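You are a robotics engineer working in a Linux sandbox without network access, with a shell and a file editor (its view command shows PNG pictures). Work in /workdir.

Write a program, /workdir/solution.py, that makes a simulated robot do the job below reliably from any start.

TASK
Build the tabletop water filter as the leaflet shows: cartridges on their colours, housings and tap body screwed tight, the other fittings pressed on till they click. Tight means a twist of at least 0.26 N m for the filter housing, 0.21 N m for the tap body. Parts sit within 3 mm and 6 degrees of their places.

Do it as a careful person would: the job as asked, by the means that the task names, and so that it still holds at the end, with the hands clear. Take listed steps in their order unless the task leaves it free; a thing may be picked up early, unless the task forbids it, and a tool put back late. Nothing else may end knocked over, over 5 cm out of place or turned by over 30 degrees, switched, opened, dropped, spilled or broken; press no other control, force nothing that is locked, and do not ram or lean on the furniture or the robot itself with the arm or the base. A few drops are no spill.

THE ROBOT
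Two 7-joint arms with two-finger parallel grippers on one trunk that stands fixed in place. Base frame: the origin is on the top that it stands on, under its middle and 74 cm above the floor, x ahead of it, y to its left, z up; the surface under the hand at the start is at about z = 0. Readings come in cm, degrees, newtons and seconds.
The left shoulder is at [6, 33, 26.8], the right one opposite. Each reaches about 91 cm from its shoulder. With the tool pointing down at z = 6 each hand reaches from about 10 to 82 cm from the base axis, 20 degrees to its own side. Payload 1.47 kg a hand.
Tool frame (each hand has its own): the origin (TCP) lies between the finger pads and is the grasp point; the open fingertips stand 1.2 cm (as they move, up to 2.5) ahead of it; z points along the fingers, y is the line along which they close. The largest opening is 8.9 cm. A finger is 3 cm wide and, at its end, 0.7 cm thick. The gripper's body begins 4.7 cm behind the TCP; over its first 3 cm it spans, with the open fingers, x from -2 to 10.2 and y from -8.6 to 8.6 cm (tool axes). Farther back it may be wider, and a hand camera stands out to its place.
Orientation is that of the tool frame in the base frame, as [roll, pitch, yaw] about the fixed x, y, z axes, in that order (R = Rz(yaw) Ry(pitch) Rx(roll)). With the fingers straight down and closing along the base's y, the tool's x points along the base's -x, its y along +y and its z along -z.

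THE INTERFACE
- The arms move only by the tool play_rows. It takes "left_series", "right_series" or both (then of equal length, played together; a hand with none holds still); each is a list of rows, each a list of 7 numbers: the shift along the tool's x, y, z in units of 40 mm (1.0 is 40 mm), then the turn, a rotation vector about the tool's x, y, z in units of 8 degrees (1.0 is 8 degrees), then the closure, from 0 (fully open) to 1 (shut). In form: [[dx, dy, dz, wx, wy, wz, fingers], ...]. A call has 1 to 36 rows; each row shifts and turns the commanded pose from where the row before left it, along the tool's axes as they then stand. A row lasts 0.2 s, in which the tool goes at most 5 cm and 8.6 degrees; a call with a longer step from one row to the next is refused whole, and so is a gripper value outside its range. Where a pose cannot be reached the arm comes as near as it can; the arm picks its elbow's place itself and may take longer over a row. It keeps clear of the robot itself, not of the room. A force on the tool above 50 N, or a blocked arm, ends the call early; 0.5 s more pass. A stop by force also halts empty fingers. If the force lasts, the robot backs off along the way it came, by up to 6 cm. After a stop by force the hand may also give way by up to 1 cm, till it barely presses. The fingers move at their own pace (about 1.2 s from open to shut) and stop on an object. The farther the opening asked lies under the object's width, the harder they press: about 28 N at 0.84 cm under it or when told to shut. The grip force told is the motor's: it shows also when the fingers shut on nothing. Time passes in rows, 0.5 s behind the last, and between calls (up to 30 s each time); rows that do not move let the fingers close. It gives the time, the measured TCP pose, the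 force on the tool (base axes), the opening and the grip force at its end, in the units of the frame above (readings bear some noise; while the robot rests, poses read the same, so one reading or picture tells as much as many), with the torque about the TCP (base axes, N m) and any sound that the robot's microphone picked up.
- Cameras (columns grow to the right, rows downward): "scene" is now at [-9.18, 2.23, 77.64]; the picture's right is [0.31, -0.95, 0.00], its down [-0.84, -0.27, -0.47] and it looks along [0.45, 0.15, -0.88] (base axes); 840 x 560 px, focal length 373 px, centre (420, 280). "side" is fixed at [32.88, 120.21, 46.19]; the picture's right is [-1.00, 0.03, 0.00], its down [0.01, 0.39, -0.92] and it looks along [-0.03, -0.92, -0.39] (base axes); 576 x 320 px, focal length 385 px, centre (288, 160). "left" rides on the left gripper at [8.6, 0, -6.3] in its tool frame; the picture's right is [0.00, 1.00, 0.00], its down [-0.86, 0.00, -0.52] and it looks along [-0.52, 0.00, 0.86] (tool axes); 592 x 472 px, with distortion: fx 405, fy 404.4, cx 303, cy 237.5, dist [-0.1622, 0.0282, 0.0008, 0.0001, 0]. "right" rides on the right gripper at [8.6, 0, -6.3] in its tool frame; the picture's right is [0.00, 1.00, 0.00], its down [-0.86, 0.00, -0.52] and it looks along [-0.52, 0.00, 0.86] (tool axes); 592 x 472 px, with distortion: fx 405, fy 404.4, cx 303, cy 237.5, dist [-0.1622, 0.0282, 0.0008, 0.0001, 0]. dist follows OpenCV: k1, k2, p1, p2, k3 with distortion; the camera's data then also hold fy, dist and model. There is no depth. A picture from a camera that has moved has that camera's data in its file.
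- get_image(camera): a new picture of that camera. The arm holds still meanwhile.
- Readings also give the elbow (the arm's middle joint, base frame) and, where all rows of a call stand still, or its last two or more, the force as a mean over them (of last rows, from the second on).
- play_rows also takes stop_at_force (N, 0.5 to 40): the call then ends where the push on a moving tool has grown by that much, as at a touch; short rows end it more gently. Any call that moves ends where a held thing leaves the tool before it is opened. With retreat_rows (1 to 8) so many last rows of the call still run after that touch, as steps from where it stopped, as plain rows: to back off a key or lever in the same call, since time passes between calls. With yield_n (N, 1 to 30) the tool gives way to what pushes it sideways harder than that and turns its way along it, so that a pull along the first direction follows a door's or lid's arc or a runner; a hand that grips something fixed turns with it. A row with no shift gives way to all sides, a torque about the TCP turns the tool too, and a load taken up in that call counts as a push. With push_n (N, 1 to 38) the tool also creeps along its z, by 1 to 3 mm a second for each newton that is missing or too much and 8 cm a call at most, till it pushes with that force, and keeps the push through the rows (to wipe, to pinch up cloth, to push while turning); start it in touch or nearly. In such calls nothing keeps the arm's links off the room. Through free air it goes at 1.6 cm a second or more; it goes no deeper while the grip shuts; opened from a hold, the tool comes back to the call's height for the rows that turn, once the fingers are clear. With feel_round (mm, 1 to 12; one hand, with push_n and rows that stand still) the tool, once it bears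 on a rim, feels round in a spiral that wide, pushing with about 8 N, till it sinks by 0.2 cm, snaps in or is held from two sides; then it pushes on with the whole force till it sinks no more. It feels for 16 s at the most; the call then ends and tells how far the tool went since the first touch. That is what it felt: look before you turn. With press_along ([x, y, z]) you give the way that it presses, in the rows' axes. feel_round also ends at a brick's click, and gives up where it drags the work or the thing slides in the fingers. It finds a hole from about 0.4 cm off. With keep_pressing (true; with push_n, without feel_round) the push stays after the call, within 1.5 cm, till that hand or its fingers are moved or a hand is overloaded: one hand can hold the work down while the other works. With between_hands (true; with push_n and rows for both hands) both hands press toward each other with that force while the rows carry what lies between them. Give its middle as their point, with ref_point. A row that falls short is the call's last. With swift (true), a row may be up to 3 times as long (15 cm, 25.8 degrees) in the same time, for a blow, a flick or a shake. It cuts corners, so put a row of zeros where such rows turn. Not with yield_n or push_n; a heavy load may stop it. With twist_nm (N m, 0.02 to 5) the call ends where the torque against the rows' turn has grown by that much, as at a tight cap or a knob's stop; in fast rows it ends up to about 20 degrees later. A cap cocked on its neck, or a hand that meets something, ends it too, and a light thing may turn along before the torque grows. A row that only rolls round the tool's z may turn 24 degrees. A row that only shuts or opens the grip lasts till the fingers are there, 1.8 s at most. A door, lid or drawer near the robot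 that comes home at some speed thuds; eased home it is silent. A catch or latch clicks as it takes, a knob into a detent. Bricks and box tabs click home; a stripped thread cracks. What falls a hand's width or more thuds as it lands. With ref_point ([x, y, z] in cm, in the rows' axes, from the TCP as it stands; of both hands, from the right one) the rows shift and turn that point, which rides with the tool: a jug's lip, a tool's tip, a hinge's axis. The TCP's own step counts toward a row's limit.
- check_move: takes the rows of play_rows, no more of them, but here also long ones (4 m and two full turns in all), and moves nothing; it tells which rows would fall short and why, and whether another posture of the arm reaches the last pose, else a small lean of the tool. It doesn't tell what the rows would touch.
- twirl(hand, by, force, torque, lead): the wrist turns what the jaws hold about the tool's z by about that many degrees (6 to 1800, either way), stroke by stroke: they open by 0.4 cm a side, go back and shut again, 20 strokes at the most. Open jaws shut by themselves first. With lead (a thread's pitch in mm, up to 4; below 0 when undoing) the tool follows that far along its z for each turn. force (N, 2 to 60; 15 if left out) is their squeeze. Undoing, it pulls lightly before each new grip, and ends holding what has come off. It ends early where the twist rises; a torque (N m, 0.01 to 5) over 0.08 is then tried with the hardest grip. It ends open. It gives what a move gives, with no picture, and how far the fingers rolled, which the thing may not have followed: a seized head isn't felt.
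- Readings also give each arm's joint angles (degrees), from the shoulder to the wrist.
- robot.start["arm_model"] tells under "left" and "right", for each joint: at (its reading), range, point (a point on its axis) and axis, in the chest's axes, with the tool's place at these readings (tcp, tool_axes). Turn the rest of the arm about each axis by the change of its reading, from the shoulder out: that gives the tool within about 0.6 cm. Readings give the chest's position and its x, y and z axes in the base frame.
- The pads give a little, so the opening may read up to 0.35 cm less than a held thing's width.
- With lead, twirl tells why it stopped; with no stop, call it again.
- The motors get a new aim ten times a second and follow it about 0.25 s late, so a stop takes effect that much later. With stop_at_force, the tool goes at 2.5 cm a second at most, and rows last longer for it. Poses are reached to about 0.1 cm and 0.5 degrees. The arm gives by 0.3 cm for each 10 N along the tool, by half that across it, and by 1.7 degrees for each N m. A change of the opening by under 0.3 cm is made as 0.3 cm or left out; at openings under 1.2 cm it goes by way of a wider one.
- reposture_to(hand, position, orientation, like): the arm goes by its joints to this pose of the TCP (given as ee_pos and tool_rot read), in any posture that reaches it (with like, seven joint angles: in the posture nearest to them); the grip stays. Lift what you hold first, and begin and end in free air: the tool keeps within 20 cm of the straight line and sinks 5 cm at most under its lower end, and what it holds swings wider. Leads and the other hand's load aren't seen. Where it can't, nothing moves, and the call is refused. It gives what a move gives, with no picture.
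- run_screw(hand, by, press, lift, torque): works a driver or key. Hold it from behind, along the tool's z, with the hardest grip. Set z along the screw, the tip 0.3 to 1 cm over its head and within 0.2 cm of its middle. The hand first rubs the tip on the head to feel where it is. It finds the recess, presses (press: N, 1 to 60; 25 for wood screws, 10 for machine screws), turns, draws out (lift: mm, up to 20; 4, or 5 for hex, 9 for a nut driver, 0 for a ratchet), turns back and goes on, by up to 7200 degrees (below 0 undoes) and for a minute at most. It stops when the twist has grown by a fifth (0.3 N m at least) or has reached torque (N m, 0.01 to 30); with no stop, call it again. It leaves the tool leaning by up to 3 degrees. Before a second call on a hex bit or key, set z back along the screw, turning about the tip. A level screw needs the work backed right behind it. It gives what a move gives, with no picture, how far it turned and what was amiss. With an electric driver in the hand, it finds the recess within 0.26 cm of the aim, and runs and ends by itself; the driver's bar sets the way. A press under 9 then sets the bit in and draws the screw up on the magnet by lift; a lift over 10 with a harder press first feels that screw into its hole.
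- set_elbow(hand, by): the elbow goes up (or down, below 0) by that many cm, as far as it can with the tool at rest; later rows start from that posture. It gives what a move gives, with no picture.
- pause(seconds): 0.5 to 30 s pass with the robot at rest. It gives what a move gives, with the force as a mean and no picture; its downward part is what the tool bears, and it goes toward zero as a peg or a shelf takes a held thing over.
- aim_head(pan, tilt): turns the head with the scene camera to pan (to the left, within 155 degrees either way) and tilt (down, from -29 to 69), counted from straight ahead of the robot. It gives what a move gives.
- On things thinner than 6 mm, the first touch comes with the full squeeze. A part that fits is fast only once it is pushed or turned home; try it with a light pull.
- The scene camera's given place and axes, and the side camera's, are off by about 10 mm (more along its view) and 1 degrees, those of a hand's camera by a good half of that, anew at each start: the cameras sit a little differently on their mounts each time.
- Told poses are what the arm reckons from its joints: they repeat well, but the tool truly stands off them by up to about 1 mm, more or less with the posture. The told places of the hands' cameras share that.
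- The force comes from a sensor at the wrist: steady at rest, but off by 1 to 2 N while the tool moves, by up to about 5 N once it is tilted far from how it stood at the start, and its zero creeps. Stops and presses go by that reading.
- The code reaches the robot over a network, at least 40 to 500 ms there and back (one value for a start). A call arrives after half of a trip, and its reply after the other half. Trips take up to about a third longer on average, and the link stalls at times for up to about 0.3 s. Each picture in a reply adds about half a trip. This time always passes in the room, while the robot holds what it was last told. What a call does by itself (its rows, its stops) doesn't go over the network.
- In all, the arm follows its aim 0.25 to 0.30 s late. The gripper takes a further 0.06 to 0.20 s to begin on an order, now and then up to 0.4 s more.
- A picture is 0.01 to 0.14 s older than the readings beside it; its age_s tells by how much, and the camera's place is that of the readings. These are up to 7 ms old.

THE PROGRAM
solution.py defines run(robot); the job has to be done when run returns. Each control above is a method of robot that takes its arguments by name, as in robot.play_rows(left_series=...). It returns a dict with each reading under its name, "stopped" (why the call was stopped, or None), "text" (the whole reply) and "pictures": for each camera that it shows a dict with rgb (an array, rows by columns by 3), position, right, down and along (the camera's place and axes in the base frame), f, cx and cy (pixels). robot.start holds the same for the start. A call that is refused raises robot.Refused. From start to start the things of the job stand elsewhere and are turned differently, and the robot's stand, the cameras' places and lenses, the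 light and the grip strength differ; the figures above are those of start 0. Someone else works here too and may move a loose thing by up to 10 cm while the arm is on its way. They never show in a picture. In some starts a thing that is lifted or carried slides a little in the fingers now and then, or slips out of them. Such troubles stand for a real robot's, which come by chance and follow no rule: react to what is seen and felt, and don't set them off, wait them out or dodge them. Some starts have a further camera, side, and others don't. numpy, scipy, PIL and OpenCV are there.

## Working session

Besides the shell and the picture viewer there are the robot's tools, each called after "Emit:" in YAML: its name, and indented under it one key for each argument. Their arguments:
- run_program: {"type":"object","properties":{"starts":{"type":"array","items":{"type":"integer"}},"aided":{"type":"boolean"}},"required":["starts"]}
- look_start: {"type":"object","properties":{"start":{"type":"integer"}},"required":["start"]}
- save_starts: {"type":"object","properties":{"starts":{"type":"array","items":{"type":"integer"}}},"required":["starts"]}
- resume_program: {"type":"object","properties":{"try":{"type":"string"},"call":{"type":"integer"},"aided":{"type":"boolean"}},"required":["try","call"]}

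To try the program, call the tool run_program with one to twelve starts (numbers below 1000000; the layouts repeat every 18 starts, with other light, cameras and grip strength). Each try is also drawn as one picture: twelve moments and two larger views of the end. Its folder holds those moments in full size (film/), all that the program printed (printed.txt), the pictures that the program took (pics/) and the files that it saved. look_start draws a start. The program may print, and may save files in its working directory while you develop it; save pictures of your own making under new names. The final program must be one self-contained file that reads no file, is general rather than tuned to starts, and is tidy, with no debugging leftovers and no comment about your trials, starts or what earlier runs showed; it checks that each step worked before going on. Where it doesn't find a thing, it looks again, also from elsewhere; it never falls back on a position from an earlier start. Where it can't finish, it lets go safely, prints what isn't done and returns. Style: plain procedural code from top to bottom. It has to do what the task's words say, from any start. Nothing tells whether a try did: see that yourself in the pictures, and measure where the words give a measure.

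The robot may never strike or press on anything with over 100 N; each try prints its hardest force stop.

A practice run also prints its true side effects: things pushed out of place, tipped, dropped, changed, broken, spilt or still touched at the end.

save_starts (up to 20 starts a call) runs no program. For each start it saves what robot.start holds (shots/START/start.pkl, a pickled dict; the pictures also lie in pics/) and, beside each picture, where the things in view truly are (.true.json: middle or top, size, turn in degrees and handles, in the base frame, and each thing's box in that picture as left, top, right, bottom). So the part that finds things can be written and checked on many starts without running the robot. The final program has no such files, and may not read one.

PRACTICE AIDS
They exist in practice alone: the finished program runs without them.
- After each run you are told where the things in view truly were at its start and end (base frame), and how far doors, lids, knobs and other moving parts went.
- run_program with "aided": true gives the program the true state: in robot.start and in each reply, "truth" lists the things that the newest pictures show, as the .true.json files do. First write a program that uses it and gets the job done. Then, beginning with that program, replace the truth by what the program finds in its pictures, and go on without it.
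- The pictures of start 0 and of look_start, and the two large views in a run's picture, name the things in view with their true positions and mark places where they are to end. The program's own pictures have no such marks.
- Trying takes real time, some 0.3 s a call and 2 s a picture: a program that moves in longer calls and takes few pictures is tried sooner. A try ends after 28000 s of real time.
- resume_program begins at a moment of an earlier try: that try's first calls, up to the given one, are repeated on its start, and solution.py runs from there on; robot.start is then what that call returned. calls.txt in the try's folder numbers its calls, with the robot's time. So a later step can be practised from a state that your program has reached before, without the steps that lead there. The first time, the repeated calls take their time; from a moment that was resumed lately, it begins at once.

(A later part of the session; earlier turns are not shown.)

```bash
cd /workdir; cat src/10_head.py src/20_arm.py src/30_move.py
```

```text
"""Builds the tabletop water filter as its leaflet shows.

Lengths are in cm and angles in degrees. Poses are 4 x 4 matrices in the robot's base frame.
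"""
from functools import lru_cache
from itertools import islice

import cv2
import numpy as np
from scipy.spatial.transform import Rotation

HANDS = ("left", "right")
SIDE = {"left": 1, "right": -1}
OTHER = {"left": "right", "right": "left"}
FULL_OPEN = 8.89
UP = np.array([0.0, 0.0, 1.0])

S = {}  # all that the program knows at the moment


class Trouble(Exception):
    """A step did not work."""


# ---------------------------------------------------------------- poses

def turn(axis, degrees):
    """The pose that turns about an axis through the origin."""
    x, y, z = np.asarray(axis, float) / np.linalg.norm(axis)
    k = np.array([[0, -z, y], [z, 0, -x], [-y, x, 0]])
    pose = np.eye(4)
    pose[:3, :3] += np.sin(np.radians(degrees)) * k + (1 - np.cos(np.radians(degrees))) * k @ k
    return pose


def shift(x, y, z):
    pose = np.eye(4)
    pose[:3, 3] = x, y, z
    return pose


def placed(x, y, z, yaw=0.0):
    return shift(x, y, z) @ turn(UP, yaw)


def raised(pose, height):
    return shift(0, 0, height) @ pose


def inverse(pose):
    back = np.eye(4)
    back[:3, :3] = pose[:3, :3].T
    back[:3, 3] = -pose[:3, :3].T @ pose[:3, 3]
    return back


def carry(pose, points):
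    return points @ pose[:3, :3].T + pose[:3, 3]


def nudged(pose, change):
    """The pose shifted by change[:3] and turned by the rotation vector change[3:], in its own axes."""
    step = shift(*change[:3])
    step[:3, :3] = cv2.Rodrigues(np.radians(np.asarray(change[3:], float)))[0]
    return pose @ step


def turn_vector(matrix):
    return np.degrees(cv2.Rodrigues(np.ascontiguousarray(matrix[:3, :3]))[0].ravel())


def wrap(degrees):
    return (degrees + 180) % 360 - 180


def bearing(vector):
    return np.degrees(np.arctan2(vector[1], vector[0]))


def heading(degrees):
    return np.array([np.cos(np.radians(degrees)), np.sin(np.radians(degrees)), 0.0])


def pointing_down(point, yaw, tilt=0.0):
    """A tool pose with the camera's side toward yaw; tilt lifts that side."""
    return placed(*point, yaw) @ turn((0, 1, 0), -tilt) @ np.diag([1.0, -1.0, -1.0, 1.0])


# ---------------------------------------------------------------- the robot's shape

def read_pose(hand):
    pose = shift(*S["reading"][hand + "_ee_pos"])
    pose[:3, :3] = Rotation.from_euler("xyz", S["reading"][hand + "_tool_rot"], degrees=True).as_matrix()
    return pose


def tool(hand):
    """The tool's pose: by the newest picture if nothing has moved since, or else as read."""
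    return S["fine"][hand] if hand in S["fine"] else read_pose(hand)


def joints(hand):
    return np.array(S["reading"][hand + "_joint angles"], float)


def opening(hand):
    return S["reading"][hand + "_opening"]


def force(hand):
    return np.array(S["reading"][hand + "_contact_force"], float)


def fingertip(width):
    """How far the fingertips stand ahead of the TCP at this opening."""
    return np.sqrt(5.5 ** 2 - (width / 2 - 0.9) ** 2) - 3.0


def learn_arms(start):
    for hand in HANDS:
        model = start["arm_model"][hand]
        chest = np.array(start["chest position"], float)
        axes = np.array(model["axis"], float)
        axes /= np.linalg.norm(axes, axis=1)[:, None]
        rest = shift(*(model["tcp"] + chest))
        rest[:3, :3] = Rotation.from_matrix(np.array(model["tool_axes"]).T).as_matrix()
        cross = np.array([[[0, -z, y], [z, 0, -x], [-y, x, 0]] for x, y, z in axes])
        S[hand] = {"at": np.array(model["at"]), "range": np.array(model["range"]), "rest": rest,
                   "points": np.array(model["point"]) + chest, "axes": axes, "cross": cross,
                   "grip": FULL_OPEN, "load": None, "mount": MOUNT, "bias": np.eye(4),
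                   "finger margin": 90, "white": np.array([1.03, 1, 0.96], np.float32)}


def forward(hand, angles):
    """The tool's pose and each joint's point and axis at these joint angles."""
    arm = S[hand]
    change = np.radians(angles - arm["at"])[:, None, None]
    turns = np.eye(3) + np.sin(change) * arm["cross"] + (1 - np.cos(change)) * (arm["cross"] @ arm["cross"])
    steps = np.zeros((7, 4, 4))
    steps[:, :3, :3], steps[:, 3, 3] = turns, 1
    steps[:, :3, 3] = arm["points"] - np.einsum("nij,nj->ni", turns, arm["points"])
    for k in range(1, 7):
        steps[k] = steps[k - 1] @ steps[k]
    points = np.einsum("nij,nj->ni", steps[:, :3, :3], arm["points"]) + steps[:, :3, 3]
    return steps[6] @ arm["rest"], points, np.einsum("nij,nj->ni", steps[:, :3, :3], arm["axes"])


def solve(hand, angles, goal, rounds=6):
    """The joint angles nearest to the given ones that reach the goal, or None."""
    for _ in range(rounds):
        pose, points, axes = forward(hand, angles)
        miss = np.r_[(goal[:3, 3] - pose[:3, 3]) / 30, np.radians(turn_vector(goal @ inverse(pose)))]
        size = np.linalg.norm(miss)
        if size < 0.004:
            return angles
        arms = (pose[:3, 3] - points) / 30
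        sweep = axes[:, [1, 2, 0]] * arms[:, [2, 0, 1]] - axes[:, [2, 0, 1]] * arms[:, [1, 2, 0]]
        jacobian = np.hstack([sweep, axes])
        step = jacobian @ np.linalg.solve(jacobian.T @ jacobian + 5e-4 * np.eye(6), miss)
        angles = angles + np.degrees(step * min(1, 0.5 / np.abs(step).max()))
    return None


def joint_margin(hand, angles):
    low, high = S[hand]["range"].T
    return min((angles - low).min(), (high - angles).min())


def arm_balls(hand, angles):
    """Balls (x, y, z, radius) that hold the arm: 9 for column and shoulder, 7 to the elbow, 9 to the flange."""
    pose, points, axes = forward(hand, angles)
    shoulder, elbow, wrist = points[1], points[3], points[4]
    upper = (points[2] - shoulder) / np.linalg.norm(points[2] - shoulder)
    fore = axes[4] * np.sign(axes[4] @ (wrist - elbow))
    bulge = -SIDE[hand] * axes[1]
    balls = [(shoulder - UP * 24.8, 6.0), (shoulder - UP * 19, 5.0), (shoulder - UP * 14, 5.0),
             (shoulder - UP * 9, 5.3), (shoulder - UP * 3, 5.5), (shoulder, 5.8),
             (shoulder + 7 * bulge, 6.0), (shoulder + 8 * bulge + 7 * upper, 5.5),
             (shoulder + 6 * bulge + 13 * upper, 5.5)]
    balls += [(shoulder + k * upper, 5.5) for k in (12, 18, 24)]
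    balls += [(elbow + k * axes[3], 5.5) for k in (-5, 0, 5)] + [(wrist - 30 * fore, 5.5)]
    balls += [(wrist - k * fore, 5.0) for k in (24, 18, 12, 6, 0)]
    balls += [((wrist + pose[:3, 3] - 24.7 * pose[:3, 2]) / 2, 5.0)]
    balls += [(pose[:3, 3] - k * pose[:3, 2], 4.4) for k in (25, 20, 15)]
    return pose, np.array([[*centre, radius] for centre, radius in balls])


MAST = np.array([[0, 0, 2, 6.8], [0, 0, 6, 6.5], [0, 0, 10, 6.0], [5, 0, 10.5, 3.5]]
                + [[-0.15 * k, 0, 11 + k, 3.5] for k in range(5, 66, 5)], float)


@lru_cache(maxsize=200)
def gripper_points(width):
    """Points on the gripper's skin in the tool frame: those of the fingers, and those of the rest."""
    tip, half = fingertip(width), width / 2
    fingers = [(x, side * (half + out), tip - back)
               for back, thick in ((0, 0.7), (0.7, 0.75), (1.5, 0.85), (2.5, 1.0), (3.5, 1.25), (4.6, 1.9))
               for x in (-1.5, -0.75, 0, 0.75, 1.5) for out in (0, thick) for side in (-1, 1)]
    rest = [(x, side * (half + out), tip - back)
            for back, out in ((5.4, 2.9), (6.1, 3.6), (7.0, 4.1), (8.5, 4.1), (6.1, 2.0))
            for x in (-1.7, 0, 1.7) for side in (-1, 1)]
    rest += [(x, y, -4.7) for x in (-2, 0, 2) for y in (-3, -1.5, 0, 1.5, 3)]
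    for z, wide, long in ((-7.7, 2.4, 5.0), (-9.5, 3.3, 5.2), (-12, 3.9, 4.6)):
        rest += [(wide * np.cos(a), long * np.sin(a), z) for a in np.radians(np.arange(0, 360, 22.5))]
    rest += [(x, y, z) for x, z in ((7.2, -7.2), (8.7, -6.0), (10.2, -5.0), (10.8, -7.0), (8.5, -8.8))
             for y in (-1.8, 0, 1.8)]
    rest += [(x, 0, z) for x, z in ((6.5, -9.5), (5.0, -11.0))]
    return np.array(fingers, float), np.array(rest, float)


def hand_points(width, load=None):
    return np.vstack(gripper_points(width) + (() if load is None else (load,)))


def standing_balls(hand, angles):
    """Balls round an arm that stands still, with its gripper."""
    pose, balls = arm_balls(hand, angles)
    spots = np.array([(0, 0, -9, 5), (0, 5, -5, 4), (0, -5, -5, 4), (0, 4, 0, 2.5), (0, -4, 0, 2.5), (9, 0, -7, 3)], float)
    return np.vstack([balls, np.c_[carry(pose, spots[:, :3]), spots[:, 3]]])


def self_gap(hand, angles, points, others):
    """The least distance of the arm and the given tool points from the rest of the robot, and the arm's balls."""
    pose, balls = arm_balls(hand, angles)
    skin = carry(pose, points)
    fixed = np.vstack([others, balls[:12]])
    gap = (np.linalg.norm(skin[:, None] - fixed[:, :3], axis=2) - fixed[:, 3]).min()
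    for moving, still in ((balls[9:], others), (balls[19:], balls[:9])):
        apart = np.linalg.norm(moving[:, None, :3] - still[:, :3], axis=2) - moving[:, 3:] - still[:, 3]
        gap = min(gap, apart.min())
    return gap, balls


# ---------------------------------------------------------------- moving

CELL, MAP_CORNER, MAP_SHAPE = 0.25, np.array([-60.0, -120.0]), (640, 960)
TRAVEL_HEIGHT = 12.5  # what travels stays above every loose thing


def cells(points):
    index = ((points[..., :2] - MAP_CORNER) / CELL).astype(int)
    return np.clip(index[..., 0], 0, MAP_SHAPE[0] - 1), np.clip(index[..., 1], 0, MAP_SHAPE[1] - 1)


def widened(heights, margin):
    size = 2 * int(round(margin / CELL)) + 1
    return cv2.dilate(heights, cv2.getStructuringElement(cv2.MORPH_ELLIPSE, (size, size)))


def headroom(heights, points):
    """How far the points stay above the height map at the least (over the last axis of a stack)."""
    return (points[..., 2] - heights[cells(points)]).min(axis=-1)


def polar(hand, pose):
    """A pose as bearing and distance from the shoulder, height, lean (two numbers) and yaw, both from the bearing."""
    offset = pose[:3, 3] - S[hand]["points"][1]
    local = turn(UP, -bearing(offset)) @ pose
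    lean = np.cross(-UP, local[:3, 2])
    angle = np.degrees(np.arctan2(np.linalg.norm(lean), -local[2, 2]))
    lean *= angle / max(np.linalg.norm(lean), 1e-9)
    yaw = bearing((nudged(np.eye(4), np.r_[0, 0, 0, -lean]) @ local)[:3, 0])
    return np.array([bearing(offset), np.hypot(*offset[:2]), pose[2, 3], lean[0], lean[1], yaw])


def from_polar(hand, values):
    around, distance, height, lean_x, lean_y, yaw = values
    x, y, _ = S[hand]["points"][1] + distance * heading(around)
    return nudged(placed(x, y, height, around), (0, 0, 0, lean_x, lean_y, 0)) @ pointing_down((0, 0, 0), yaw)


def line(start, goal, step=4.8):
    """Poses on the straight way to the goal, a row apart."""
    way, rotation = goal[:3, 3] - start[:3, 3], turn_vector(inverse(start) @ goal)
    count = int(np.ceil(max(np.linalg.norm(way) / step, np.linalg.norm(rotation) / 8.4, 1)))
    return [shift(*(way * k / count)) @ nudged(start, np.r_[0, 0, 0, rotation * k / count])
            for k in range(1, count + 1)]


def arc(hand, first, last, bow):
    """Poses on a way round the shoulder between two polar places, a row apart; bow widens its middle."""
    def at(part):
        return from_polar(hand, first + part * (last - first) + [0, bow * np.sin(np.pi * part), 0, 0, 0, 0])
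    parts = np.linspace(0, 1, 13)
    poses = [at(part) for part in parts]
    rows = [max(np.linalg.norm(b[:3, 3] - a[:3, 3]) / 4.6, np.linalg.norm(turn_vector(inverse(a) @ b)) / 8.1) + 1e-6
            for a, b in zip(poses, poses[1:])]
    total = np.r_[0, np.cumsum(rows)]
    return [at(part) for part in np.interp(np.linspace(0, total[-1], int(total[-1]) + 2), total, parts)]


def follow(hand, angles, poses, points, others, heights, gap=1.0):
    """The joint angles after going through the poses, or None where the arm cannot or would touch something."""
    for pose in poses:
        angles = solve(hand, angles, pose)
        if angles is None or joint_margin(hand, angles) < 4:
            return None
        apart, balls = self_gap(hand, angles, points, others)
        if apart < gap or headroom(heights, balls[12:, :3] - balls[12:, 3:] * UP) < 0.5:
            return None
    return angles


def rest_of_robot(hand):
    return np.vstack([MAST, standing_balls(OTHER[hand], joints(OTHER[hand]))])


def roll_sense(hand):
    """1 where the last joint turns the tool about its z, -1 where against it."""
    return np.sign(S[hand]["axes"][6] @ S[hand]["rest"][:3, 2])


def route(hand, start, angles, goal, points, room, others):
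    """A free way up, round and down to the goal: its poses and the joint angles at its end, or None."""
    first, last = polar(hand, start), polar(hand, goal)
    change = wrap(last[5] - first[5]) + np.array([0, 360, -360])
    change = change[np.argsort(np.abs(angles[6] - roll_sense(hand) * change))[:2]]
    short = np.linalg.norm(goal[:2, 3] - start[:2, 3]) < 6
    for twist in sorted(change[np.abs(angles[6] - roll_sense(hand) * change) < 215], key=abs):
        last[5] = first[5] + twist
        for bow, extra in ((0, 0), (12, 0), (0, 8), (-10, 0), (20, 6)):
            level = arc(hand, first, last, bow)
            swept = np.array([carry(pose, points) for pose in level])
            floor = np.maximum(room["wide"][cells(swept)] + 1.5, 0 if short else TRAVEL_HEIGHT)
            lift = (floor - swept[..., 2]).max(axis=1)
            lift = np.maximum(lift, 0) + extra
            tops = np.array([pose[2, 3] for pose in level]) + lift
            tops = np.minimum(np.maximum.accumulate(tops), np.maximum.accumulate(tops[::-1])[::-1])
            for k in range(1, len(tops)):
                tops[k] = max(tops[k], tops[k - 1] - 1.2)
                tops[-k - 1] = max(tops[-k - 1], tops[-k] - 1.2)
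            poses = [start]
            for pose in [raised(pose, top - pose[2, 3]) for pose, top in zip(level, tops)] + [goal]:
                if np.abs(pose - poses[-1]).max() > 1e-3:
                    poses += line(poses[-1], pose, 4.95)
            end = follow(hand, angles, poses[1:], points[::3], others, room["widest"])
            if end is not None:
                return poses[1:] or [goal], end
    return None


def command(name, **arguments):
    """Calls one of the robot's controls and keeps its readings."""
    S["reading"], S["fine"] = getattr(S["robot"], name)(**arguments), {}
    return S["reading"]


def rows_through(start, poses, width):
    rows = []
    for pose in poses:
        step = inverse(start) @ pose
        closure = np.clip(1 - width / FULL_OPEN, 0, 1)
        rows.append([float(value) for value in (*step[:3, 3] / 4, *turn_vector(step) / 8, closure)])
        start = pose
    return rows


def play(hand, poses, **options):
    """Takes the tool through the poses; returns why it stopped early, or None."""
    for first in range(0, len(poses), 34):
        part = poses[first:first + 34]
        part = line(tool(hand), part[0], 4.98) + part[1:]
        reply = command("play_rows", **{hand + "_series": rows_through(tool(hand), part, S[hand]["grip"])}, **options)
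        if reply["stopped"]:
            return reply["stopped"]
    return None


def travel(hand, goal):
    """Takes the tool to the goal through free air."""
    points = hand_points(max(S[hand]["grip"], opening(hand)), S[hand]["load"])
    way = route(hand, tool(hand), joints(hand), goal, points, S["room"], rest_of_robot(hand))
    if way is None:
        raise Trouble("no free way for the %s hand" % hand)
    stopped = play(hand, way[0] + [goal])
    if stopped or np.linalg.norm(tool(hand)[:3, 3] - goal[:3, 3]) > 0.6:
        raise Trouble("the %s hand did not get there: %s" % (hand, stopped))
```

```bash
cd /workdir; cat src/40_shapes.py src/50_see.py
```

```text
# ---------------------------------------------------------------- the shapes of things
# A solid is (colour, corner points, core line); a shape is a set of convex solids.

def rod(colour, start, end, radius, end_radius=None, sides=36):
    start, end = np.array(start, float), np.array(end, float)
    axis = (end - start) / np.linalg.norm(end - start)
    across = np.cross(axis, (0, 1, 0) if abs(axis[1]) < 0.9 else (1, 0, 0))
    across /= np.linalg.norm(across)
    angles = np.arange(sides)[:, None] * 2 * np.pi / sides
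    circle = np.cos(angles) * across + np.sin(angles) * np.cross(axis, across)
    return colour, np.vstack([start + radius * circle, end + (end_radius or radius) * circle]), (start, end)


def lathe(*sections, at=(0, 0)):
    """Upright round solids, each given as (colour, bottom, top, radius[, radius at the top])."""
    return [rod(colour, (*at, bottom), (*at, top), *radii) for colour, bottom, top, *radii in sections]


def block(colour, low, high):
    corners = np.array([(x, y, z) for x in (low[0], high[0]) for y in (low[1], high[1]) for z in (low[2], high[2])], float)
    middle, half = corners.mean(axis=0), np.ptp(corners, axis=0) / 2
    along = np.where(half == half.max(), half - np.median(half), 0)
    return colour, corners, (middle - along, middle + along)


def hoop(colour, inner, outer, bottom, top, at=(0, 0), count=12):
    solids = []
    for k in range(count):
        rays = np.array([heading(360 * (k + part) / count) for part in np.linspace(0, 1, 4)])
        corners = np.vstack([rays * radius + (*at, z) for radius in (inner, outer) for z in (bottom, top)])
        solids.append((colour, corners, (corners[0], corners[3])))
    return solids


def frame(colour, length, width, wall, bottom, top, at=(0, 0)):
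    (x, y), a, b = at, length / 2, width / 2
    return ([block(colour, (x - a, y + k, bottom), (x + a, y + k + wall, top)) for k in (-b, b - wall)]
            + [block(colour, (x + k, y - b, bottom), (x + k + wall, y + b, top)) for k in (-a, a - wall)])


def beneath(solid, depth):
    """The solid, to be drawn before whatever stands on it."""
    return solid[0], solid[1], (np.array([0.0, 0.0, -depth]), np.array([0.0, 0.0, -depth - 1]))


def shape(solids):
    points = np.vstack([solid[1] for solid in solids])
    ends = np.cumsum([len(solid[1]) for solid in solids])
    middle = (points.min(axis=0) + points.max(axis=0)) / 2
    return {"points": points, "spans": list(zip(np.r_[0, ends[:-1]], ends)), "middle": middle,
            "colours": [solid[0] for solid in solids], "cores": np.array([solid[2] for solid in solids], float),
            "radius": np.linalg.norm(points - middle, axis=1).max()}


def cartridge_shape(colour, pleats):
    return shape(lathe(("hole", -0.01, 0, 0.65), (colour, 0, 1.4, 1.9), (pleats, 1.4, 7.6, 1.8),
                       (colour, 7.6, 9.2, 1.9), ("hole", 9.2, 9.21, 0.65)))


def elbow_shape(colour):
    return shape(lathe(("hole", -0.01, 0, 0.55), (colour, 0, 3.1, 0.9), (colour, 3.1, 3.4, 0.9, 0.65))
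                 + [rod(colour, (0, -0.6, 2.5), (0, -1.9, 2.5), 0.7), rod("white", (0, -1.9, 2.5), (0, -2.2, 2.5), 0.6)])


def spout_shape():
    bend = [(3.35 - 3.35 * np.cos(a), 0, 6.85 + 3.35 * np.sin(a)) for a in np.radians(np.arange(0, 181, 15))]
    path = [(0, 0, 2.6)] + bend + [(6.7, 0, 6.15)]
    return shape(lathe(("chrome", 0, 2.2, 0.95), ("chrome", 2.2, 2.6, 0.95, 0.6))
                 + [rod("chrome", a, b, 0.6, sides=16) for a, b in zip(path, path[1:])]
                 + lathe(("black", 5.1, 6.15, 0.65), at=(6.7, 0)))


TOP = 3.8  # height of the base's deck
SOCKETS = {"yellow": (-11.9, 3.3), "black": (-3.4, 3.3), "green": (5.1, 3.3)}
STUBS = {"red": (-13.9, -4.2), "orange": (-9.4, -4.2), "grey": (-4.4, -4.2), "blue": (0.6, -4.2), "pink": (12.93, 3.3)}
STUD, WELL_FRAME = (5.6, -4.2), (12.3, -4.02)
PEGS = [(4.0, 8.55), (-9.0, 8.55), (-9.0, -0.4), (-9.55, -8.4), (-4.05, -8.4)]  # on the right tray; the first bears the spout


def base_shape():
    solids = [beneath(block("deck", (-16.4, -7.7, 0), (16.6, 7.3, TOP - 0.05)), 200)]
    for colour, at in STUBS.items():
        solids += [beneath(lathe((colour, TOP, TOP + 0.02, 1.19), at=at)[0], 100)]
        solids += lathe(("white", TOP, TOP + 1.2, 0.5), ("white", TOP + 1.2, TOP + 1.32, 0.5, 0.4), at=at)
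    for colour, (x, y) in SOCKETS.items():
        solids += [beneath(block(colour, (x - 2.98, -0.94, TOP), (x + 2.98, 0.14, TOP + 0.02)), 100),
                   beneath(lathe((colour, TOP, TOP + 0.05, 2.1), at=(x, y))[0], 100)]
        solids += hoop("white", 2.1, 2.34, TOP, TOP + 1.3, (x, y))
        solids += lathe((colour, TOP, TOP + 2.15, 0.6), (colour, TOP + 2.15, TOP + 2.35, 0.6, 0.4), at=(x, y))
    return shape(solids + lathe(("yellow", TOP, TOP + 1.55, 0.58), at=STUD)
                 + frame("deck", 7.4, 6.4, 0.3, TOP, TOP + 0.5, WELL_FRAME))


def tray_shape(fittings):
    corners = np.array([(*(heading(a)[:2] * 1.3 + np.sign(heading(a)[:2]) * 11.35), z)
                        for a in np.arange(5, 360, 10) for z in (0, 0.75)])
    return shape([beneath(("tray", corners, None), 200)] + fittings)


def finger_shape(width):
    tip, solids = fingertip(width) - 0.2, []
    for side in (-1, 1):
        for colour, back, thick, ahead in (("finger", 3.8, 0.72, 0), ("deck", 7.0, 1.1, 0.9), ("deck", 9.0, 3.5, 4.5)):
            inner, outer = sorted((side * width / 2, side * (width / 2 + thick)))
            solids.append(block(colour, (-1.45, inner, tip - back), (1.45, outer, tip - ahead)))
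    return shape(solids)


SHAPES = {
    "base": base_shape(),
    "ring tray": tray_shape([block("tray", (-11.8, y - 0.25, 0.5), (11.8, y + 0.25, 1.2)) for y in (-10.05, -7.65)]),
    "peg tray": tray_shape([block("tray", (6.45, y - 0.25, 0.5), (11.05, y + 0.25, 1.2)) for y in (-9.7, -8.1)]
                           + lathe(("grey", 0.5, 5.55, 0.69), at=(10.7, 8.55))
                           + [lathe(("grey", 0.5, 1.55, 0.48), at=at)[0] for at in PEGS]),
    "ring": shape(hoop("red", 2.49, 2.8, 0, 0.42, count=24)),
    "yellow cartridge": cartridge_shape("yellow", "pleats"),
    "black cartridge": cartridge_shape("black", "black"),
    "green cartridge": cartridge_shape("green", "pleats"),
    "housing": shape(lathe(("blue", 0, 1.35, 2.78), ("clear", 1.35, 7.3, 2.7), ("blue", 7.3, 9.65, 2.8),
                           ("blue", 9.65, 10.2, 2.8, 2.1))),
    "drip well": shape(frame("grey", 6.6, 5.6, 0.3, 0, 1.7) + frame("rim", 6.55, 5.55, 0.25, 1.7, 1.78)
                       + [beneath(block("grey", (-3.3, -2.8, 0), (3.3, 2.8, 0.2)), 50)]),
    "tap washer": shape(lathe(("black", 0, 0.6, 1.9), ("hole", 0.6, 0.61, 0.68))),
    "mineral cartridge": shape(lathe(("hole", -0.01, 0, 0.52), ("pink", 0, 2.4, 1.6), ("white", 2.4, 6.4, 1.61),
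                                     ("pink", 6.4, 7.8, 1.6), ("pink", 7.8, 8.4, 1.6, 1.07))),
    "drip grid": shape([beneath(block("black", (-2.9, -2.4, 0), (2.9, 2.4, 1.2)), 50)]
                       + lathe(("black", 1.2, 2.55, 0.65), ("rim", 2.55, 2.56, 0.6), at=(2.1, 0))
                       + [beneath(block("hole", (x - 0.15, -2.0, 1.19), (x + 0.15, 2.0, 1.2)), 25)
                          for x in np.arange(-2.35, 2.4, 0.67)]),
    "tap body": shape(lathe(("hole", -0.01, 0, 0.7), ("chrome", 0, 4.6, 1.4), ("chrome", 4.6, 5.0, 1.4, 1.0),
                            ("yellow", 5.0, 6.3, 0.5))),
    "flow knob": shape(lathe(("hole", -0.01, 0, 0.52), ("blue", 0, 2.0, 1.4), ("blue", 2.0, 2.2, 1.4, 1.15))),
    "gauge": shape(lathe(("hole", -0.01, 0, 0.52), ("yellow", 0, 1.8, 0.88), ("chrome", 1.8, 3.38, 2.0),
                         ("white", 3.38, 3.4, 1.88))),
    "orange elbow": elbow_shape("orange"),
    "red elbow": elbow_shape("red"),
    "spout": spout_shape(),
}

# ---------------------------------------------------------------- seeing

WIDTH, HEIGHT = 720, 560  # of a picture without its distortion
MOUNT = np.array([[0, -0.8558, -0.5173, 8.62], [1, 0, 0, 0], [0, -0.5173, 0.8558, -6.35], [0, 0, 0, 1]])

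COLOURS = {  # hue, saturation, its spread along and across, brightness, its spread as a logarithm
    "red": (1, 0.62, 0.16, 0.06, 0.50, 0.6), "orange": (24, 0.80, 0.10, 0.05, 0.58, 0.6),
    "yellow": (43, 0.78, 0.14, 0.06, 0.52, 0.7), "green": (141, 0.54, 0.14, 0.07, 0.35, 0.8),
    "blue": (220, 0.65, 0.14, 0.06, 0.42, 0.8), "pink": (-21, 0.44, 0.09, 0.05, 0.52, 0.6),
    "wood": (31, 0.46, 0.10, 0.04, 0.48, 0.5), "tray": (214, 0.14, 0.045, 0.035, 0.32, 0.4),
    "black": (20, 0.05, 0.14, 0.10, 0.12, 0.55), "grey": (20, 0.01, 0.06, 0.04, 0.33, 0.35),
    "white": (30, 0.04, 0.08, 0.05, 0.74, 0.28)}
CONTRAST = {"black": -1, "hole": -1, "finger": -1, "white": 1, "rim": 1}  # darker or lighter than what is beside it


def colour_shares(pixels):
    """For pixels (..., 3), the chance of each of COLOURS (..., 11)."""
    red, green, blue = np.moveaxis(np.asarray(pixels, np.float32), -1, 0)[..., None]
    value = np.maximum(np.maximum(red, green), blue) + 3
    a, b = (red - (green + blue) / 2) / value, (green - blue) * 0.866 / value
    stretch = (value - 3 - np.minimum(np.minimum(red, green), blue)) / value / (np.hypot(a, b) + 1e-6)
    a, b = a * stretch, b * stretch
    hue, saturation, along, across, light, spread = np.array(list(COLOURS.values()), np.float32).T
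    cos, sin = np.cos(np.radians(hue)), np.sin(np.radians(hue))
    miss = (((a * cos + b * sin - saturation) / along) ** 2 + ((b * cos - a * sin) / across) ** 2
            + ((np.log(value / 255) - np.log(light)) / spread) ** 2)
    chance = (1 + miss / 8) ** -4
    return chance / (chance.sum(axis=-1, keepdims=True) + 0.02)


def make_view(hand, picture):
    lens = np.array([[picture["f"], 0, picture["cx"]], [0, picture["fy"], picture["cy"]], [0, 0, 1]])
    pinhole = np.array([[picture["f"], 0, WIDTH / 2], [0, picture["f"], HEIGHT / 2], [0, 0, 1]])
    x, y = cv2.initUndistortRectifyMap(lens, np.array(picture["dist"]), None, pinhole, (WIDTH, HEIGHT), cv2.CV_32FC1)
    rows, columns = picture["rgb"].shape[:2]
    image = cv2.GaussianBlur(cv2.remap(picture["rgb"], x, y, cv2.INTER_CUBIC, borderMode=cv2.BORDER_REPLICATE), (0, 0), 0.6)
    eye = shift(*picture["position"])
    eye[:3, :3] = Rotation.from_matrix(np.array([picture["right"], picture["down"], picture["along"]]).T).as_matrix()
    return {"hand": hand, "told": eye @ inverse(MOUNT), "read": read_pose(hand), "opening": opening(hand),
            "focal": picture["f"], "image": image, "filled": (x > 3) & (x < columns - 4) & (y > 3) & (y < rows - 4)}


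def look(hand):
    view = make_view(hand, S["robot"].get_image(camera=hand)["pictures"][hand])
    S["views"] = S["views"][-19:] + [view]
    S["fine"][hand] = tool_of(view)
    return view


def tool_of(view):
    """The tool's pose at a picture: the camera's told place is finer than the reading, but has a steady bias."""
    bias = S[view["hand"]]["bias"]
    pose = bias @ view["told"]
    pose[:3, 3] = view["told"][:3, 3] + bias[:3, 3]
    return pose


def camera(view):
    return tool_of(view) @ S[view["hand"]]["mount"]


def before(view, pose):
    """The pose in the camera's own frame."""
    return inverse(camera(view)) @ pose


def project(view, seen, points):
    """The pixels of a thing's points, given the thing's pose in the camera's frame."""
    points = carry(seen, points)
    return points[..., :2] / np.maximum(points[..., 2:], 0.5) * view["focal"] + (WIDTH / 2, HEIGHT / 2)


def on_level(view, pixels, height):
    """Where the pixels' rays meet a level plane."""
    eye = camera(view)
    rays = np.c_[(pixels - (WIDTH / 2, HEIGHT / 2)) / view["focal"], np.ones(len(pixels))] @ eye[:3, :3].T
    return eye[:3, 3] + rays * ((height - eye[2, 3]) / np.minimum(rays[:, 2:], -1e-3))


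def pick(image, pixels):
    spots = np.round(pixels).astype(int)
    return image[np.clip(spots[..., 1], 0, image.shape[0] - 1), np.clip(spots[..., 0], 0, image.shape[1] - 1)]


def middle(form, pose):
    return carry(pose, form["middle"])


def in_sight(view, form, pose):
    seen = before(view, pose)
    depth = middle(form, seen)[2]
    off = np.abs(project(view, seen, form["middle"]) - (WIDTH / 2, HEIGHT / 2)) - (WIDTH / 2, HEIGHT / 2)
    return depth > 2 and off.max() < form["radius"] * view["focal"] / depth


def paint(mask, view, form, seen, value):
    pixels = np.clip(project(view, seen, form["points"]), -3000, 3000).astype(np.int32)
    for first, last in form["spans"]:
        cv2.fillConvexPoly(mask, cv2.convexHull(pixels[first:last]), value)


def open_part(view, hiders=(), fingers=True):
    """The pixels that show neither the fingers nor any of the hiders (shape, pose)."""
    hidden = np.zeros((HEIGHT, WIDTH), np.uint8)
    if fingers:
        paint(hidden, view, finger_shape(view["opening"]), inverse(S[view["hand"]]["mount"]), 1)
        hidden = cv2.dilate(hidden, np.ones((S[view["hand"]]["finger margin"],) * 2, np.uint8))
    for form, pose in hiders:
        if in_sight(view, form, pose):
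            paint(hidden, view, form, before(view, pose), 1)
    return view["filled"] & (cv2.dilate(hidden, np.ones((5, 5), np.uint8)) == 0)


def outline(view, form, seen, most=300):
    """Points on a shape's visible edges, their outward normals in the picture and the colours inside of them."""
    pixels = np.clip(project(view, seen, form["points"]), -3000, 3000).astype(np.float32)
    eye, start, run = inverse(seen)[:3, 3], form["cores"][:, 0], form["cores"][:, 1] - form["cores"][:, 0]
    part = np.clip(((eye - start) * run).sum(axis=1) / ((run ** 2).sum(axis=1) + 1e-9), 0.002, 0.998)
    distance = np.linalg.norm(start + part[:, None] * run - eye, axis=1)
    labels, sides = np.zeros((HEIGHT, WIDTH), np.uint8), []
    for k in np.argsort(-distance):
        first, last = form["spans"][k]
        hull = cv2.convexHull(pixels[first:last], returnPoints=False).ravel() + first
        cv2.fillConvexPoly(labels, (pixels[hull] * 16).astype(np.int32), int(k + 1), shift=4)
        sides.append((hull, np.append(hull[1:], hull[0]), np.full(len(hull), k)))
    tail, head, solid = np.hstack(sides)
    step = pixels[head] - pixels[tail]
    length = np.linalg.norm(step, axis=1) + 1e-6
    total = np.cumsum(length)
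    along = np.arange(0, total[-1], max(1.5, total[-1] / 12 / most))
    side = np.searchsorted(total, along)
    part = (1 - (total[side] - along) / length[side])[:, None]
    normals = step[side, ::-1] * (1, -1) / length[side, None]
    spots, solid = pixels[tail[side]] + part * step[side], solid[side]
    colours = np.array([""] + form["colours"])
    inner, outer = pick(labels, spots - 1.4 * normals), pick(labels, spots + 1.8 * normals)
    keep = np.flatnonzero((inner == solid + 1) & (colours[inner] != colours[outer]) & (colours[inner] != "deck")
                          & (np.r_[np.inf, distance][outer] > distance[solid]) & pick(view["filled"], spots))
    keep = keep[np.linspace(0, len(keep) - 1, min(most, len(keep))).astype(int)]
    points = form["points"][tail[side]] * (1 - part) + form["points"][head[side]] * part
    return points[keep], normals[keep], colours[inner[keep]]


def edges(view, spots, normals, colours, reach):
    """Along each normal: where edges lie and how well each suits the colour inside of it."""
    steps = np.arange(-reach - 2, reach + 2.5)
    lines = (spots[:, None] + steps[:, None] * normals[:, None]).astype(np.float32)
    beside = (normals[:, None, ::-1] * (0.8, -0.8)).astype(np.float32)
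    samples = sum(cv2.remap(view["image"], lines + k * beside, None, cv2.INTER_LINEAR).astype(np.float32)
                  for k in (-1, 1)) * (0.5 / S[view["hand"]]["white"])
    slope = np.linalg.norm(samples[:, 2:] - samples[:, :-2], axis=2)
    left, peak, right = slope[:, :-2], slope[:, 1:-1], slope[:, 2:]
    offsets = steps[2:-2] + np.clip(0.5 * (left - right) / np.minimum(left - 2 * peak + right, -1e-6), -0.5, 0.5)
    light = samples.mean(axis=2)
    sharp = (peak / (light[:, 2:-2] + 30) / 0.16) ** 2
    contrast = np.array([CONTRAST.get(colour, 0) for colour in colours])[:, None]
    suits = np.where(contrast * (light[:, :-4] - light[:, 4:]) < 0, 0.1, 1.0)
    for k, colour in enumerate(list(COLOURS)[:6]):
        rows = colours == colour
        if rows.any():
            share = colour_shares(samples[rows])[..., k]
            suits[rows] = np.clip(0.25 + 2 * (share[:, :-4] - share[:, 4:]), 0.1, 1)
    return offsets, ((peak >= left) & (peak > right)) * suits * sharp / (1 + sharp)


def align(items, slack, reaches):
    """Finds the changes that lay shapes on the pictures' edges.

    An item is (view, mask, shape, a function from the changes to the shape's pose in the camera's frame).
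    Returns the changes, their spread, and for each item how many points were seen and how many lie on an edge.
    """
    change, stiffness = np.zeros(len(slack)), np.diag(np.asarray(slack, float) ** -2)
    spread, tally = np.array(slack, float), np.zeros((len(items), 2))
    for reach in reaches:
        found = []
        for k, (view, mask, form, seen) in enumerate(items):
            points, normals, colours = outline(view, form, seen(change), 500 if form["radius"] > 10 else 250)
            spots = project(view, seen(change), points)
            keep = pick(mask, spots)
            if keep.sum() > 5:
                points, normals, spots = points[keep], normals[keep], spots[keep]
                moves = [((project(view, seen(change + 1e-3 * step), points) - spots) * normals).sum(axis=1) / 1e-3
                         for step in np.eye(len(slack))]
                found.append((np.array(moves).T, *edges(view, spots, normals, colours[keep], reach), np.full(len(spots), k)))
        if not found:
            break
        moves, offsets, strengths, owner = (np.concatenate(column) for column in zip(*found))
        step = np.zeros(len(slack))
        for blur in np.geomspace(reach * 0.6, max(0.7, reach * 0.2), 7):
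            pull = strengths * np.exp(-0.5 * ((offsets - (moves @ step)[:, None]) / blur) ** 2)
            total = pull.sum(axis=1)
            weighted = moves.T * (total / (total + 0.2) / blur ** 2 / 8)
            aim = (pull * offsets).sum(axis=1) / (total + 1e-9)
            step = np.linalg.solve(weighted @ moves + stiffness, weighted @ aim - stiffness @ change)
        change = change + step
        spread = np.sqrt(np.diag(np.linalg.inv(weighted @ moves + stiffness)))
        support = (strengths * np.exp(-0.5 * (offsets - (moves @ step)[:, None]) ** 2 / 1.2 ** 2)).max(axis=1)
        tally = np.array([np.bincount(owner, weights, len(items)) for weights in (None, support)]).T
    return change, spread, tally


def refine(sights, form, pose, axes, slack, reaches=(8, 4, 2)):
    """Fits one thing to the (view, mask) sights; slack is its freedom along and about the given axes.

    Returns the pose, the share of its outline that lies on edges, and the spread of the result.
    """
    def changed(change):
        return nudged(axes, change) @ inverse(axes) @ pose

    items = [(view, mask, form, lambda change, back=inverse(camera(view)): back @ changed(change)) for view, mask in sights]
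    change, spread, tally = align(items, slack, reaches)
    return changed(change), tally[:, 1].sum() / (tally[:, 0].sum() + 15), spread


def calibrate(hand, views, base):
    """Finds how the camera sits on the hand, and its colour cast, from pictures of the fingers and of the base."""
    def mount(change):
        return nudged(np.eye(4), change[:6] + start) @ MOUNT

    S[hand]["bias"] = nudged(np.eye(4), np.median(
        [np.r_[view["read"][:3, 3] - view["told"][:3, 3], turn_vector(view["read"] @ inverse(view["told"]))]
         for view in views], axis=0))
    fingers = [(view, view["filled"], finger_shape(view["opening"]), lambda change: inverse(mount(change)))
               for view in views[-4:]]
    bases = [(view, open_part(view), SHAPES["base"],
              lambda change, pose=tool_of(view): inverse(pose @ mount(change)) @ nudged(base, change[6:]))
             for view in views if in_sight(view, SHAPES["base"], base)]
    start = np.zeros(6)
    start = align(fingers, [1] * 3 + [0.01] * 3, (50, 30, 16, 8, 4))[0]
    change, _, tally = align(bases + fingers, [0.3] * 3 + [1.0] * 3 + [0.8, 0.8, 0.05, 0.05, 0.05, 2],
                             (22, 14, 10, 8, 6, 4, 4, 2, 2))
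    S[hand]["mount"], S[hand]["finger margin"], base = mount(change), 9, nudged(base, change[6:])
    deck = np.array([(x, -2.0, TOP) for x in range(-15, 5)])
    pixels = np.vstack([pick(view["image"], project(view, before(view, base), deck)) for view in views[-3:]]) + 1.0
    S[hand]["white"] = np.median(pixels / pixels[:, 1:2], axis=0).astype(np.float32)
    return base, tally[:len(bases), 1].sum() / (tally[:len(bases), 0].sum() + 15)
```

```bash
cd /workdir; cat src/60_find.py src/65_room.py
```

```text
# ---------------------------------------------------------------- finding things

def lying(radius, middle_height, roll=0):
    """A rest on the side, with the thing's top toward +x."""
    return shift(0, 0, radius) @ turn((0, 1, 0), 90) @ placed(0, 0, -middle_height, roll)


STANDING = np.eye(4)
LOOKS = {  # a telling colour, where on the thing it is, the size of that patch, and the ways the thing may rest
    "base": ("green", (*SOCKETS["green"], TOP), 1.2, [STANDING]),
    "housing": ("blue", (0, 0, 9), 1.5, [STANDING, lying(2.8, 5.1)]),
    "green cartridge": ("green", (0, 0, 8.6), 1.0, [STANDING, lying(1.9, 4.6)]),
    "yellow cartridge": ("yellow", (0, 0, 8.6), 1.0, [STANDING, lying(1.9, 4.6)]),
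    "mineral cartridge": ("pink", (0, 0, 7.4), 0.8, [STANDING, lying(1.6, 4.2)]),
    "ring": ("red", (0, 0, 0.2), 2.1, [STANDING]),
    "red elbow": ("red", (0, 0, 2), 0.7, [STANDING, lying(0.9, 1.7, 6), lying(0.9, 1.7, 174)]),
    "orange elbow": ("orange", (0, 0, 2), 0.7, [STANDING, lying(0.9, 1.7, 6), lying(0.9, 1.7, 174)]),
    "flow knob": ("blue", (0, 0, 1.8), 0.8, [STANDING]),
    "gauge": ("white", (0, 0, 3.4), 1.0, [STANDING]),
    "drip grid": ("black", (0, 0, 1.2), 1.5, [STANDING]),
    "black cartridge": ("black", (0, 0, 7), 1.2, [STANDING, lying(1.9, 4.6)]),
    "tap washer": ("black", (0, 0, 0.5), 1.0, [STANDING]),
    "tap body": ("yellow", (0, 0, 5.7), 0.4, [STANDING, lying(1.4, 2.5)]),
    "drip well": ("grey", (0, 0, 1.0), 2.0, [STANDING]),
    "spout": ("white", (3.35, 0, 10.2), 1.5, [STANDING]),
}
FLAT = {"base", "ring tray", "peg tray"}  # other things stand on these
ROUND = {"housing", "green cartridge", "yellow cartridge", "black cartridge", "mineral cartridge", "ring",
         "flow knob", "gauge", "tap washer", "tap body"}


def upright(pose):
    return pose[2, 2] > 0.9


def share_map(view, colour):
    """The chance of a colour all over the picture, at half its size."""
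    if "shares" not in view:
        small = cv2.resize(view["image"], (WIDTH // 2, HEIGHT // 2), interpolation=cv2.INTER_AREA)
        small = np.minimum(small / S[view["hand"]]["white"], 255).astype(int) // 4
        codes, where = np.unique(small @ (4096, 64, 1), return_inverse=True)
        table = colour_shares(np.stack([codes // 4096, codes // 64 % 64, codes % 64], axis=1) * 4 + 2)
        view["shares"] = (table * 255).astype(np.uint8), where.reshape(small.shape[:2]).astype(np.uint16)
    table, where = view["shares"]
    return table[where, list(COLOURS).index(colour)] / np.float32(255)


def hiders(view, kind, pose, things):
    """Those of the things that are nearer to the camera than this one."""
    eye = camera(view)[:3, 3]
    distance = np.linalg.norm(middle(SHAPES[kind], pose) - eye)
    return [(SHAPES[thing["kind"]], thing["pose"]) for thing in things if thing["kind"] not in FLAT
            and (kind in FLAT or np.linalg.norm(middle(SHAPES[thing["kind"]], thing["pose"]) - eye) < distance)]


def edge_maps(view, low, high):
    """For a window of the picture: the strength of its edges in eight directions."""
    window = view["image"][low[1]:high[1], low[0]:high[0]].astype(np.float32)
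    dx, dy = (cv2.Sobel(window, -1, *order, scale=0.25) for order in ((1, 0), (0, 1)))
    xx, xy, yy = ((a * b).sum(axis=2) for a, b in ((dx, dx), (dx, dy), (dy, dy)))
    sharp = (xx + yy) / ((window.mean(axis=2) + 30) * 0.16) ** 2
    strength = sharp / (1 + sharp)
    return np.array([cv2.dilate(strength * ((c * c * xx + 2 * c * s * xy + s * s * yy) / (xx + yy + 1e-3)) ** 6, None)
                     for c, s, _ in map(heading, np.arange(8) * 22.5)], np.float32)


def slide(view, mask, form, poses, reach):
    """Slides each pose's outline over the picture by up to reach pixels; returns the best score and pose of each."""
    outlines = []
    for pose in poses:
        points, normals, colours = outline(view, form, before(view, pose), 110)
        outlines.append((project(view, before(view, pose), points), normals, colours))
    every = np.vstack([spots for spots, _, _ in outlines])
    if len(every) < 20:
        return []
    low, high = (every.min(axis=0) - reach - 6).astype(int), (every.max(axis=0) + reach + 7).astype(int)
    inner_low, inner_high = np.maximum(low, 0), np.minimum(high, (WIDTH, HEIGHT))
    window = np.s_[inner_low[1]:inner_high[1], inner_low[0]:inner_high[0]]
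    border = [(inner_low[k] - low[k], high[k] - inner_high[k]) for k in (1, 0)]
    strengths = np.pad(edge_maps(view, inner_low, inner_high) * mask[window], [(0, 0)] + border)
    shown = np.pad(mask[window], border).ravel()
    names = [colour for colour in set(form["colours"]) if colour in COLOURS]
    shares = np.array([np.pad(cv2.resize(share_map(view, colour), (WIDTH, HEIGHT))[window], border) for colour in names]
                      + [np.full(strengths.shape[1:], 0.4, np.float32)]).ravel()
    stride, size, wide = max(2, int(reach / 14)), shown.size, strengths.shape[2]
    moves = np.stack(np.meshgrid(*[np.arange(-int(reach), int(reach) + 1, stride)] * 2), axis=-1).reshape(-1, 2)
    results = []
    for pose, (spots, normals, colours) in zip(poses, outlines):
        on, inside = ((np.round(spots - low - k * normals).astype(int) @ (1, wide))[:, None] + moves @ (1, wide) for k in (0, 2))
        direction = np.round(np.arctan2(normals[:, 1], normals[:, 0]) * 8 / np.pi).astype(int) % 8
        layer = np.array([names.index(colour) if colour in names else len(names) for colour in colours], int)
        suits = np.minimum(0.15 + 1.5 * shares[inside + size * layer[:, None]], 1)
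        scores = (strengths.ravel()[on + size * direction[:, None]] * suits).sum(axis=0) / (
            0.7 * shown[on].sum(axis=0) + 0.3 * len(spots) + 5)
        centre = middle(form, pose)
        pixel = project(view, before(view, pose), form["middle"]) + moves[scores.argmax()]
        results.append((scores.max(), shift(*(on_level(view, pixel[None], centre[2])[0] - centre)) @ pose))
    return results


def settle(kind, pose, views, others, reaches=(6, 3, 2), rise=0.5, lean=0.3):
    """Fits a resting thing to all views that show it; returns its pose, the fit's quality and its spread."""
    form = SHAPES[kind]
    sights = [(view, open_part(view, hiders(view, kind, pose, others))) for view in views if in_sight(view, form, pose)]
    return refine(sights, form, pose, shift(*middle(form, pose)), [1, 1, rise, lean, lean, 10], reaches)


def best_variant(kind, pose, views, others, reaches=(6, 3, 2), rise=0.5, lean=0.3):
    """Fits a thing, also in those poses that are easily mistaken for this one; returns the best quality and pose."""
    variants, centre = [pose], shift(*middle(SHAPES[kind], pose))
    if kind == "drip grid" or kind in ROUND and not upright(pose):
        variants.append(centre @ turn(UP, 180) @ inverse(centre) @ pose)
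    if kind == "drip grid":
        variants += [variant @ shift(slot, 0, 0) for variant in variants for slot in (-0.67, 0.67)]
    fits = [settle(kind, variant, views, others, reaches, rise, lean) for variant in variants]
    pose, quality, _ = max(fits, key=lambda fit: fit[1])
    return quality, pose


def patches(kind, view, mask):
    """Where the picture shows patches of a thing's telling colour: (strength, pixel) pairs."""
    colour, _, size, _ = LOOKS[kind]
    blur = size * view["focal"] / 2 / (camera(view)[2, 3] * 1.1)
    share = cv2.GaussianBlur(share_map(view, colour) * mask[::2, ::2], (0, 0), blur)
    span = 2 * int(blur) + 3
    rows, columns = np.nonzero((share >= cv2.dilate(share, np.ones((span, span), np.uint8))) & (share > 0.025))
    return [(share[row, column], np.array([column, row]) * 2.0) for row, column in zip(rows, columns)]


def search(kind, views, others, count=1):
    """Looks for things of a kind that are not among the others; returns (quality, pose) of the best ones."""
    form, (_, key, size, rests) = SHAPES[kind], LOOKS[kind]
    known = [(SHAPES[thing["kind"]], thing["pose"]) for thing in others if thing["kind"] not in TRAYS]
    leads = []
    for view in views:
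        for strength, pixel in patches(kind, view, open_part(view, known)):
            if any(on_ground(S["table"], on_level(view, pixel[None], height)[0]) for height in (1, key[2])):
                leads.append((strength / (1 + np.linalg.norm(pixel - (WIDTH / 2, HEIGHT / 2)) / 600), view, pixel))
    found = []
    for _, view, pixel in sorted(leads, key=lambda lead: -lead[0])[:14 * count]:
        sure = [{"kind": kind, "pose": pose} for quality, pose in found if quality > 0.55]
        if len(sure) >= count:
            break
        if not pick(open_part(view, [(form, thing["pose"]) for thing in sure], False), pixel):
            continue
        ground = {"ring": 1.0, "tap washer": 1.0, "base": 0.0}.get(kind, 0.25)
        results = []
        for rest in rests:
            step = 360 if kind in ROUND and upright(rest) else 6 if kind == "base" else 12
            poses = [placed(0, 0, ground, yaw) @ rest for yaw in range(0, 360, step)]
            spot = on_level(view, pixel[None], carry(poses[0], np.array(key))[2])[0]
            poses = [shift(*(spot - carry(pose, np.array(key)))) @ pose for pose in poses]
            reach = (1.2 + 1.2 * size) * view["focal"] / np.linalg.norm(spot - camera(view)[:3, 3])
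            mask = open_part(view, hiders(view, kind, poses[0], others + sure))
            results += sorted(slide(view, mask, form, poses, reach), key=lambda result: -result[0])[:2]
        for score, pose in sorted(results, key=lambda result: -result[0])[:3]:
            if score > 0.22:
                pose = settle(kind, pose, [view], others + sure, (5, 3), 0.01)[0]
                quality, pose = best_variant(kind, pose, views, others + sure)
                if on_ground(S["table"], middle(form, pose)):
                    found.append((quality, pose))
        found = best_apart(form, found)
    return found[:count]


def best_apart(form, found):
    """The finds from best to worst, without those that overlap a better one."""
    kept = []
    for quality, pose in sorted(found, key=lambda find: -find[0]):
        if all(np.linalg.norm(middle(form, pose) - middle(form, other)) > 4.5 for _, other in kept):
            kept.append((quality, pose))
    return kept

# ---------------------------------------------------------------- the room

GROUND = np.stack([*np.meshgrid(*(MAP_CORNER[k] + CELL * (np.arange(0, MAP_SHAPE[k], 2) + 1) for k in (0, 1)), indexing="ij"),
                   np.zeros((MAP_SHAPE[0] // 2, MAP_SHAPE[1] // 2))], axis=-1)  # the table's plane, every half cm
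TRAYS = ("ring tray", "peg tray")
FEET = ((0, 0), (6, 33), (6, -33))


def ground_share(views, colour):
    """For each spot of GROUND: the chance that one of the views shows this colour there."""
    share = np.zeros(GROUND.shape[:2], np.float32)
    for view in views:
        seen = before(view, np.eye(4))
        pixels = project(view, seen, GROUND)
        shown = pick(open_part(view), pixels) & (carry(seen, GROUND)[..., 2] > 5)
        share = np.maximum(share, shown * pick(share_map(view, colour), pixels / 2))
    return share


def best_match(values, inside, around, allowed):
    """The spot of GROUND, and its score, where values are high within one pattern and low within the other."""
    score = cv2.filter2D(values, -1, (inside / inside.sum() - around / around.sum()).astype(np.float32))
    score[~allowed] = -1
    return score.max(), GROUND[np.unravel_index(score.argmax(), score.shape)]


def learn_room(views, base):
    """Finds the table, the leaflet and the trays."""
    wood, grey = ground_share(views, "wood"), ground_share(views, "tray")
    x, y = GROUND[..., 0], GROUND[..., 1]
    _, labels, stats, _ = cv2.connectedComponentsWithStats(
        cv2.morphologyEx((wood > 0.7).astype(np.uint8), cv2.MORPH_OPEN, np.ones((5, 5), np.uint8)))
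    top = labels == 1 + stats[1:, cv2.CC_STAT_AREA].argmax()
    rows, columns = np.flatnonzero(top.sum(axis=1) > 100), np.flatnonzero(top.sum(axis=0) > 40)
    near, far, right, left = x[rows[0], 0], x[rows[-1], 0], y[0, columns[0]], y[0, columns[-1]]
    table = (x > near) & (x < far) & (y > right) & (y < left)

    u, v = np.meshgrid(np.arange(-25, 25.1, 0.5), np.arange(-25, 25.1, 0.5), indexing="ij")
    foot = (u > 0) & (u < 16) & (np.abs(v) < 21)
    _, (front, centre, _) = best_match(1 - wood, foot, (u > -2) & (u < 16) & (np.abs(v) < 23) & ~foot, table & (x > 40))
    leaflet = (x > front - 0.3) & (np.abs(y - centre) < 21.4)
    heights = np.where(leaflet, np.clip(0.6 + 1.45 * (x - front), 0, 29), 0)
    heights[(y > left + 10) | (y < right - 10)] = 15
    heights[x > max(far, front + 19) + 2] = 200
    feet = np.min([np.hypot(x - a, y - b) for a, b in FEET], axis=0) < 6.5
    heights[feet] = 1.5
    S["furniture"] = cv2.resize(heights.astype(np.float32), MAP_SHAPE[::-1], interpolation=cv2.INTER_NEAREST)
    S["table"], S["bare"] = table & ~leaflet & ~feet, top & table

    for kind, side in zip(TRAYS, (1, -1)):
        finds = []
        for yaw in range(-20, 21, 4):
            (cos, sin, _), allowed = heading(yaw), table & (side * (y - base[1, 3]) > 15)
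            size = np.maximum(np.abs(cos * u + sin * v), np.abs(cos * v - sin * u))
            score, spot = best_match(grey - wood, size < 12.6, (size > 12.7) & (size < 14.5), allowed)
            finds.append((score, placed(*spot, yaw - 90)))
        pose = settle(kind, max(finds, key=lambda find: find[0])[1], views, [], (12, 8, 4, 2), 0.01, 0.01)[0]
        S["things"].append({"kind": kind, "pose": pose})


def on_ground(mask, point):
    row, column = cells(point)
    return mask[row // 2, column // 2]


def stamp(heights, form, pose):
    """Raises the height map to hold a thing."""
    points = carry(pose, form["points"])
    spots = ((points[:, 1::-1] - MAP_CORNER[::-1]) / CELL - 0.5)
    low = np.clip(spots.min(axis=0).astype(int) - 1, 0, None)
    window = heights[low[1]:int(spots[:, 1].max()) + 3, low[0]:int(spots[:, 0].max()) + 3]
    layers = []
    for first, last in form["spans"]:
        z = points[first:last, 2]
        levels = np.linspace(z.min(), z.max(), 2 if upright(pose) else 9)
        layers += [(top, spots[first:last][z >= bottom] - low) for bottom, top in zip(levels, levels[1:])]
    patch = np.zeros(window.shape, np.float32)
    for top, corners in sorted(layers, key=lambda layer: layer[0]):
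        cv2.fillConvexPoly(patch, cv2.convexHull(np.round(corners * 16).astype(np.int32)), float(top), shift=4)
    np.maximum(window, patch, out=window)


def height_map(things):
    heights = S["furniture"].copy()
    for thing in things:
        stamp(heights, SHAPES[thing["kind"]], thing["pose"])
    return heights


def map_room(things):
    """The height map of the room with these things in it, as it is and with wider and wider margins."""
    heights = height_map(things)
    wide = widened(heights, 2)
    return {"exact": heights, "tight": widened(heights, 0.25), "near": widened(heights, 0.5),
            "roomy": widened(heights, 1.0), "wide": wide, "widest": widened(wide, 3)}
```

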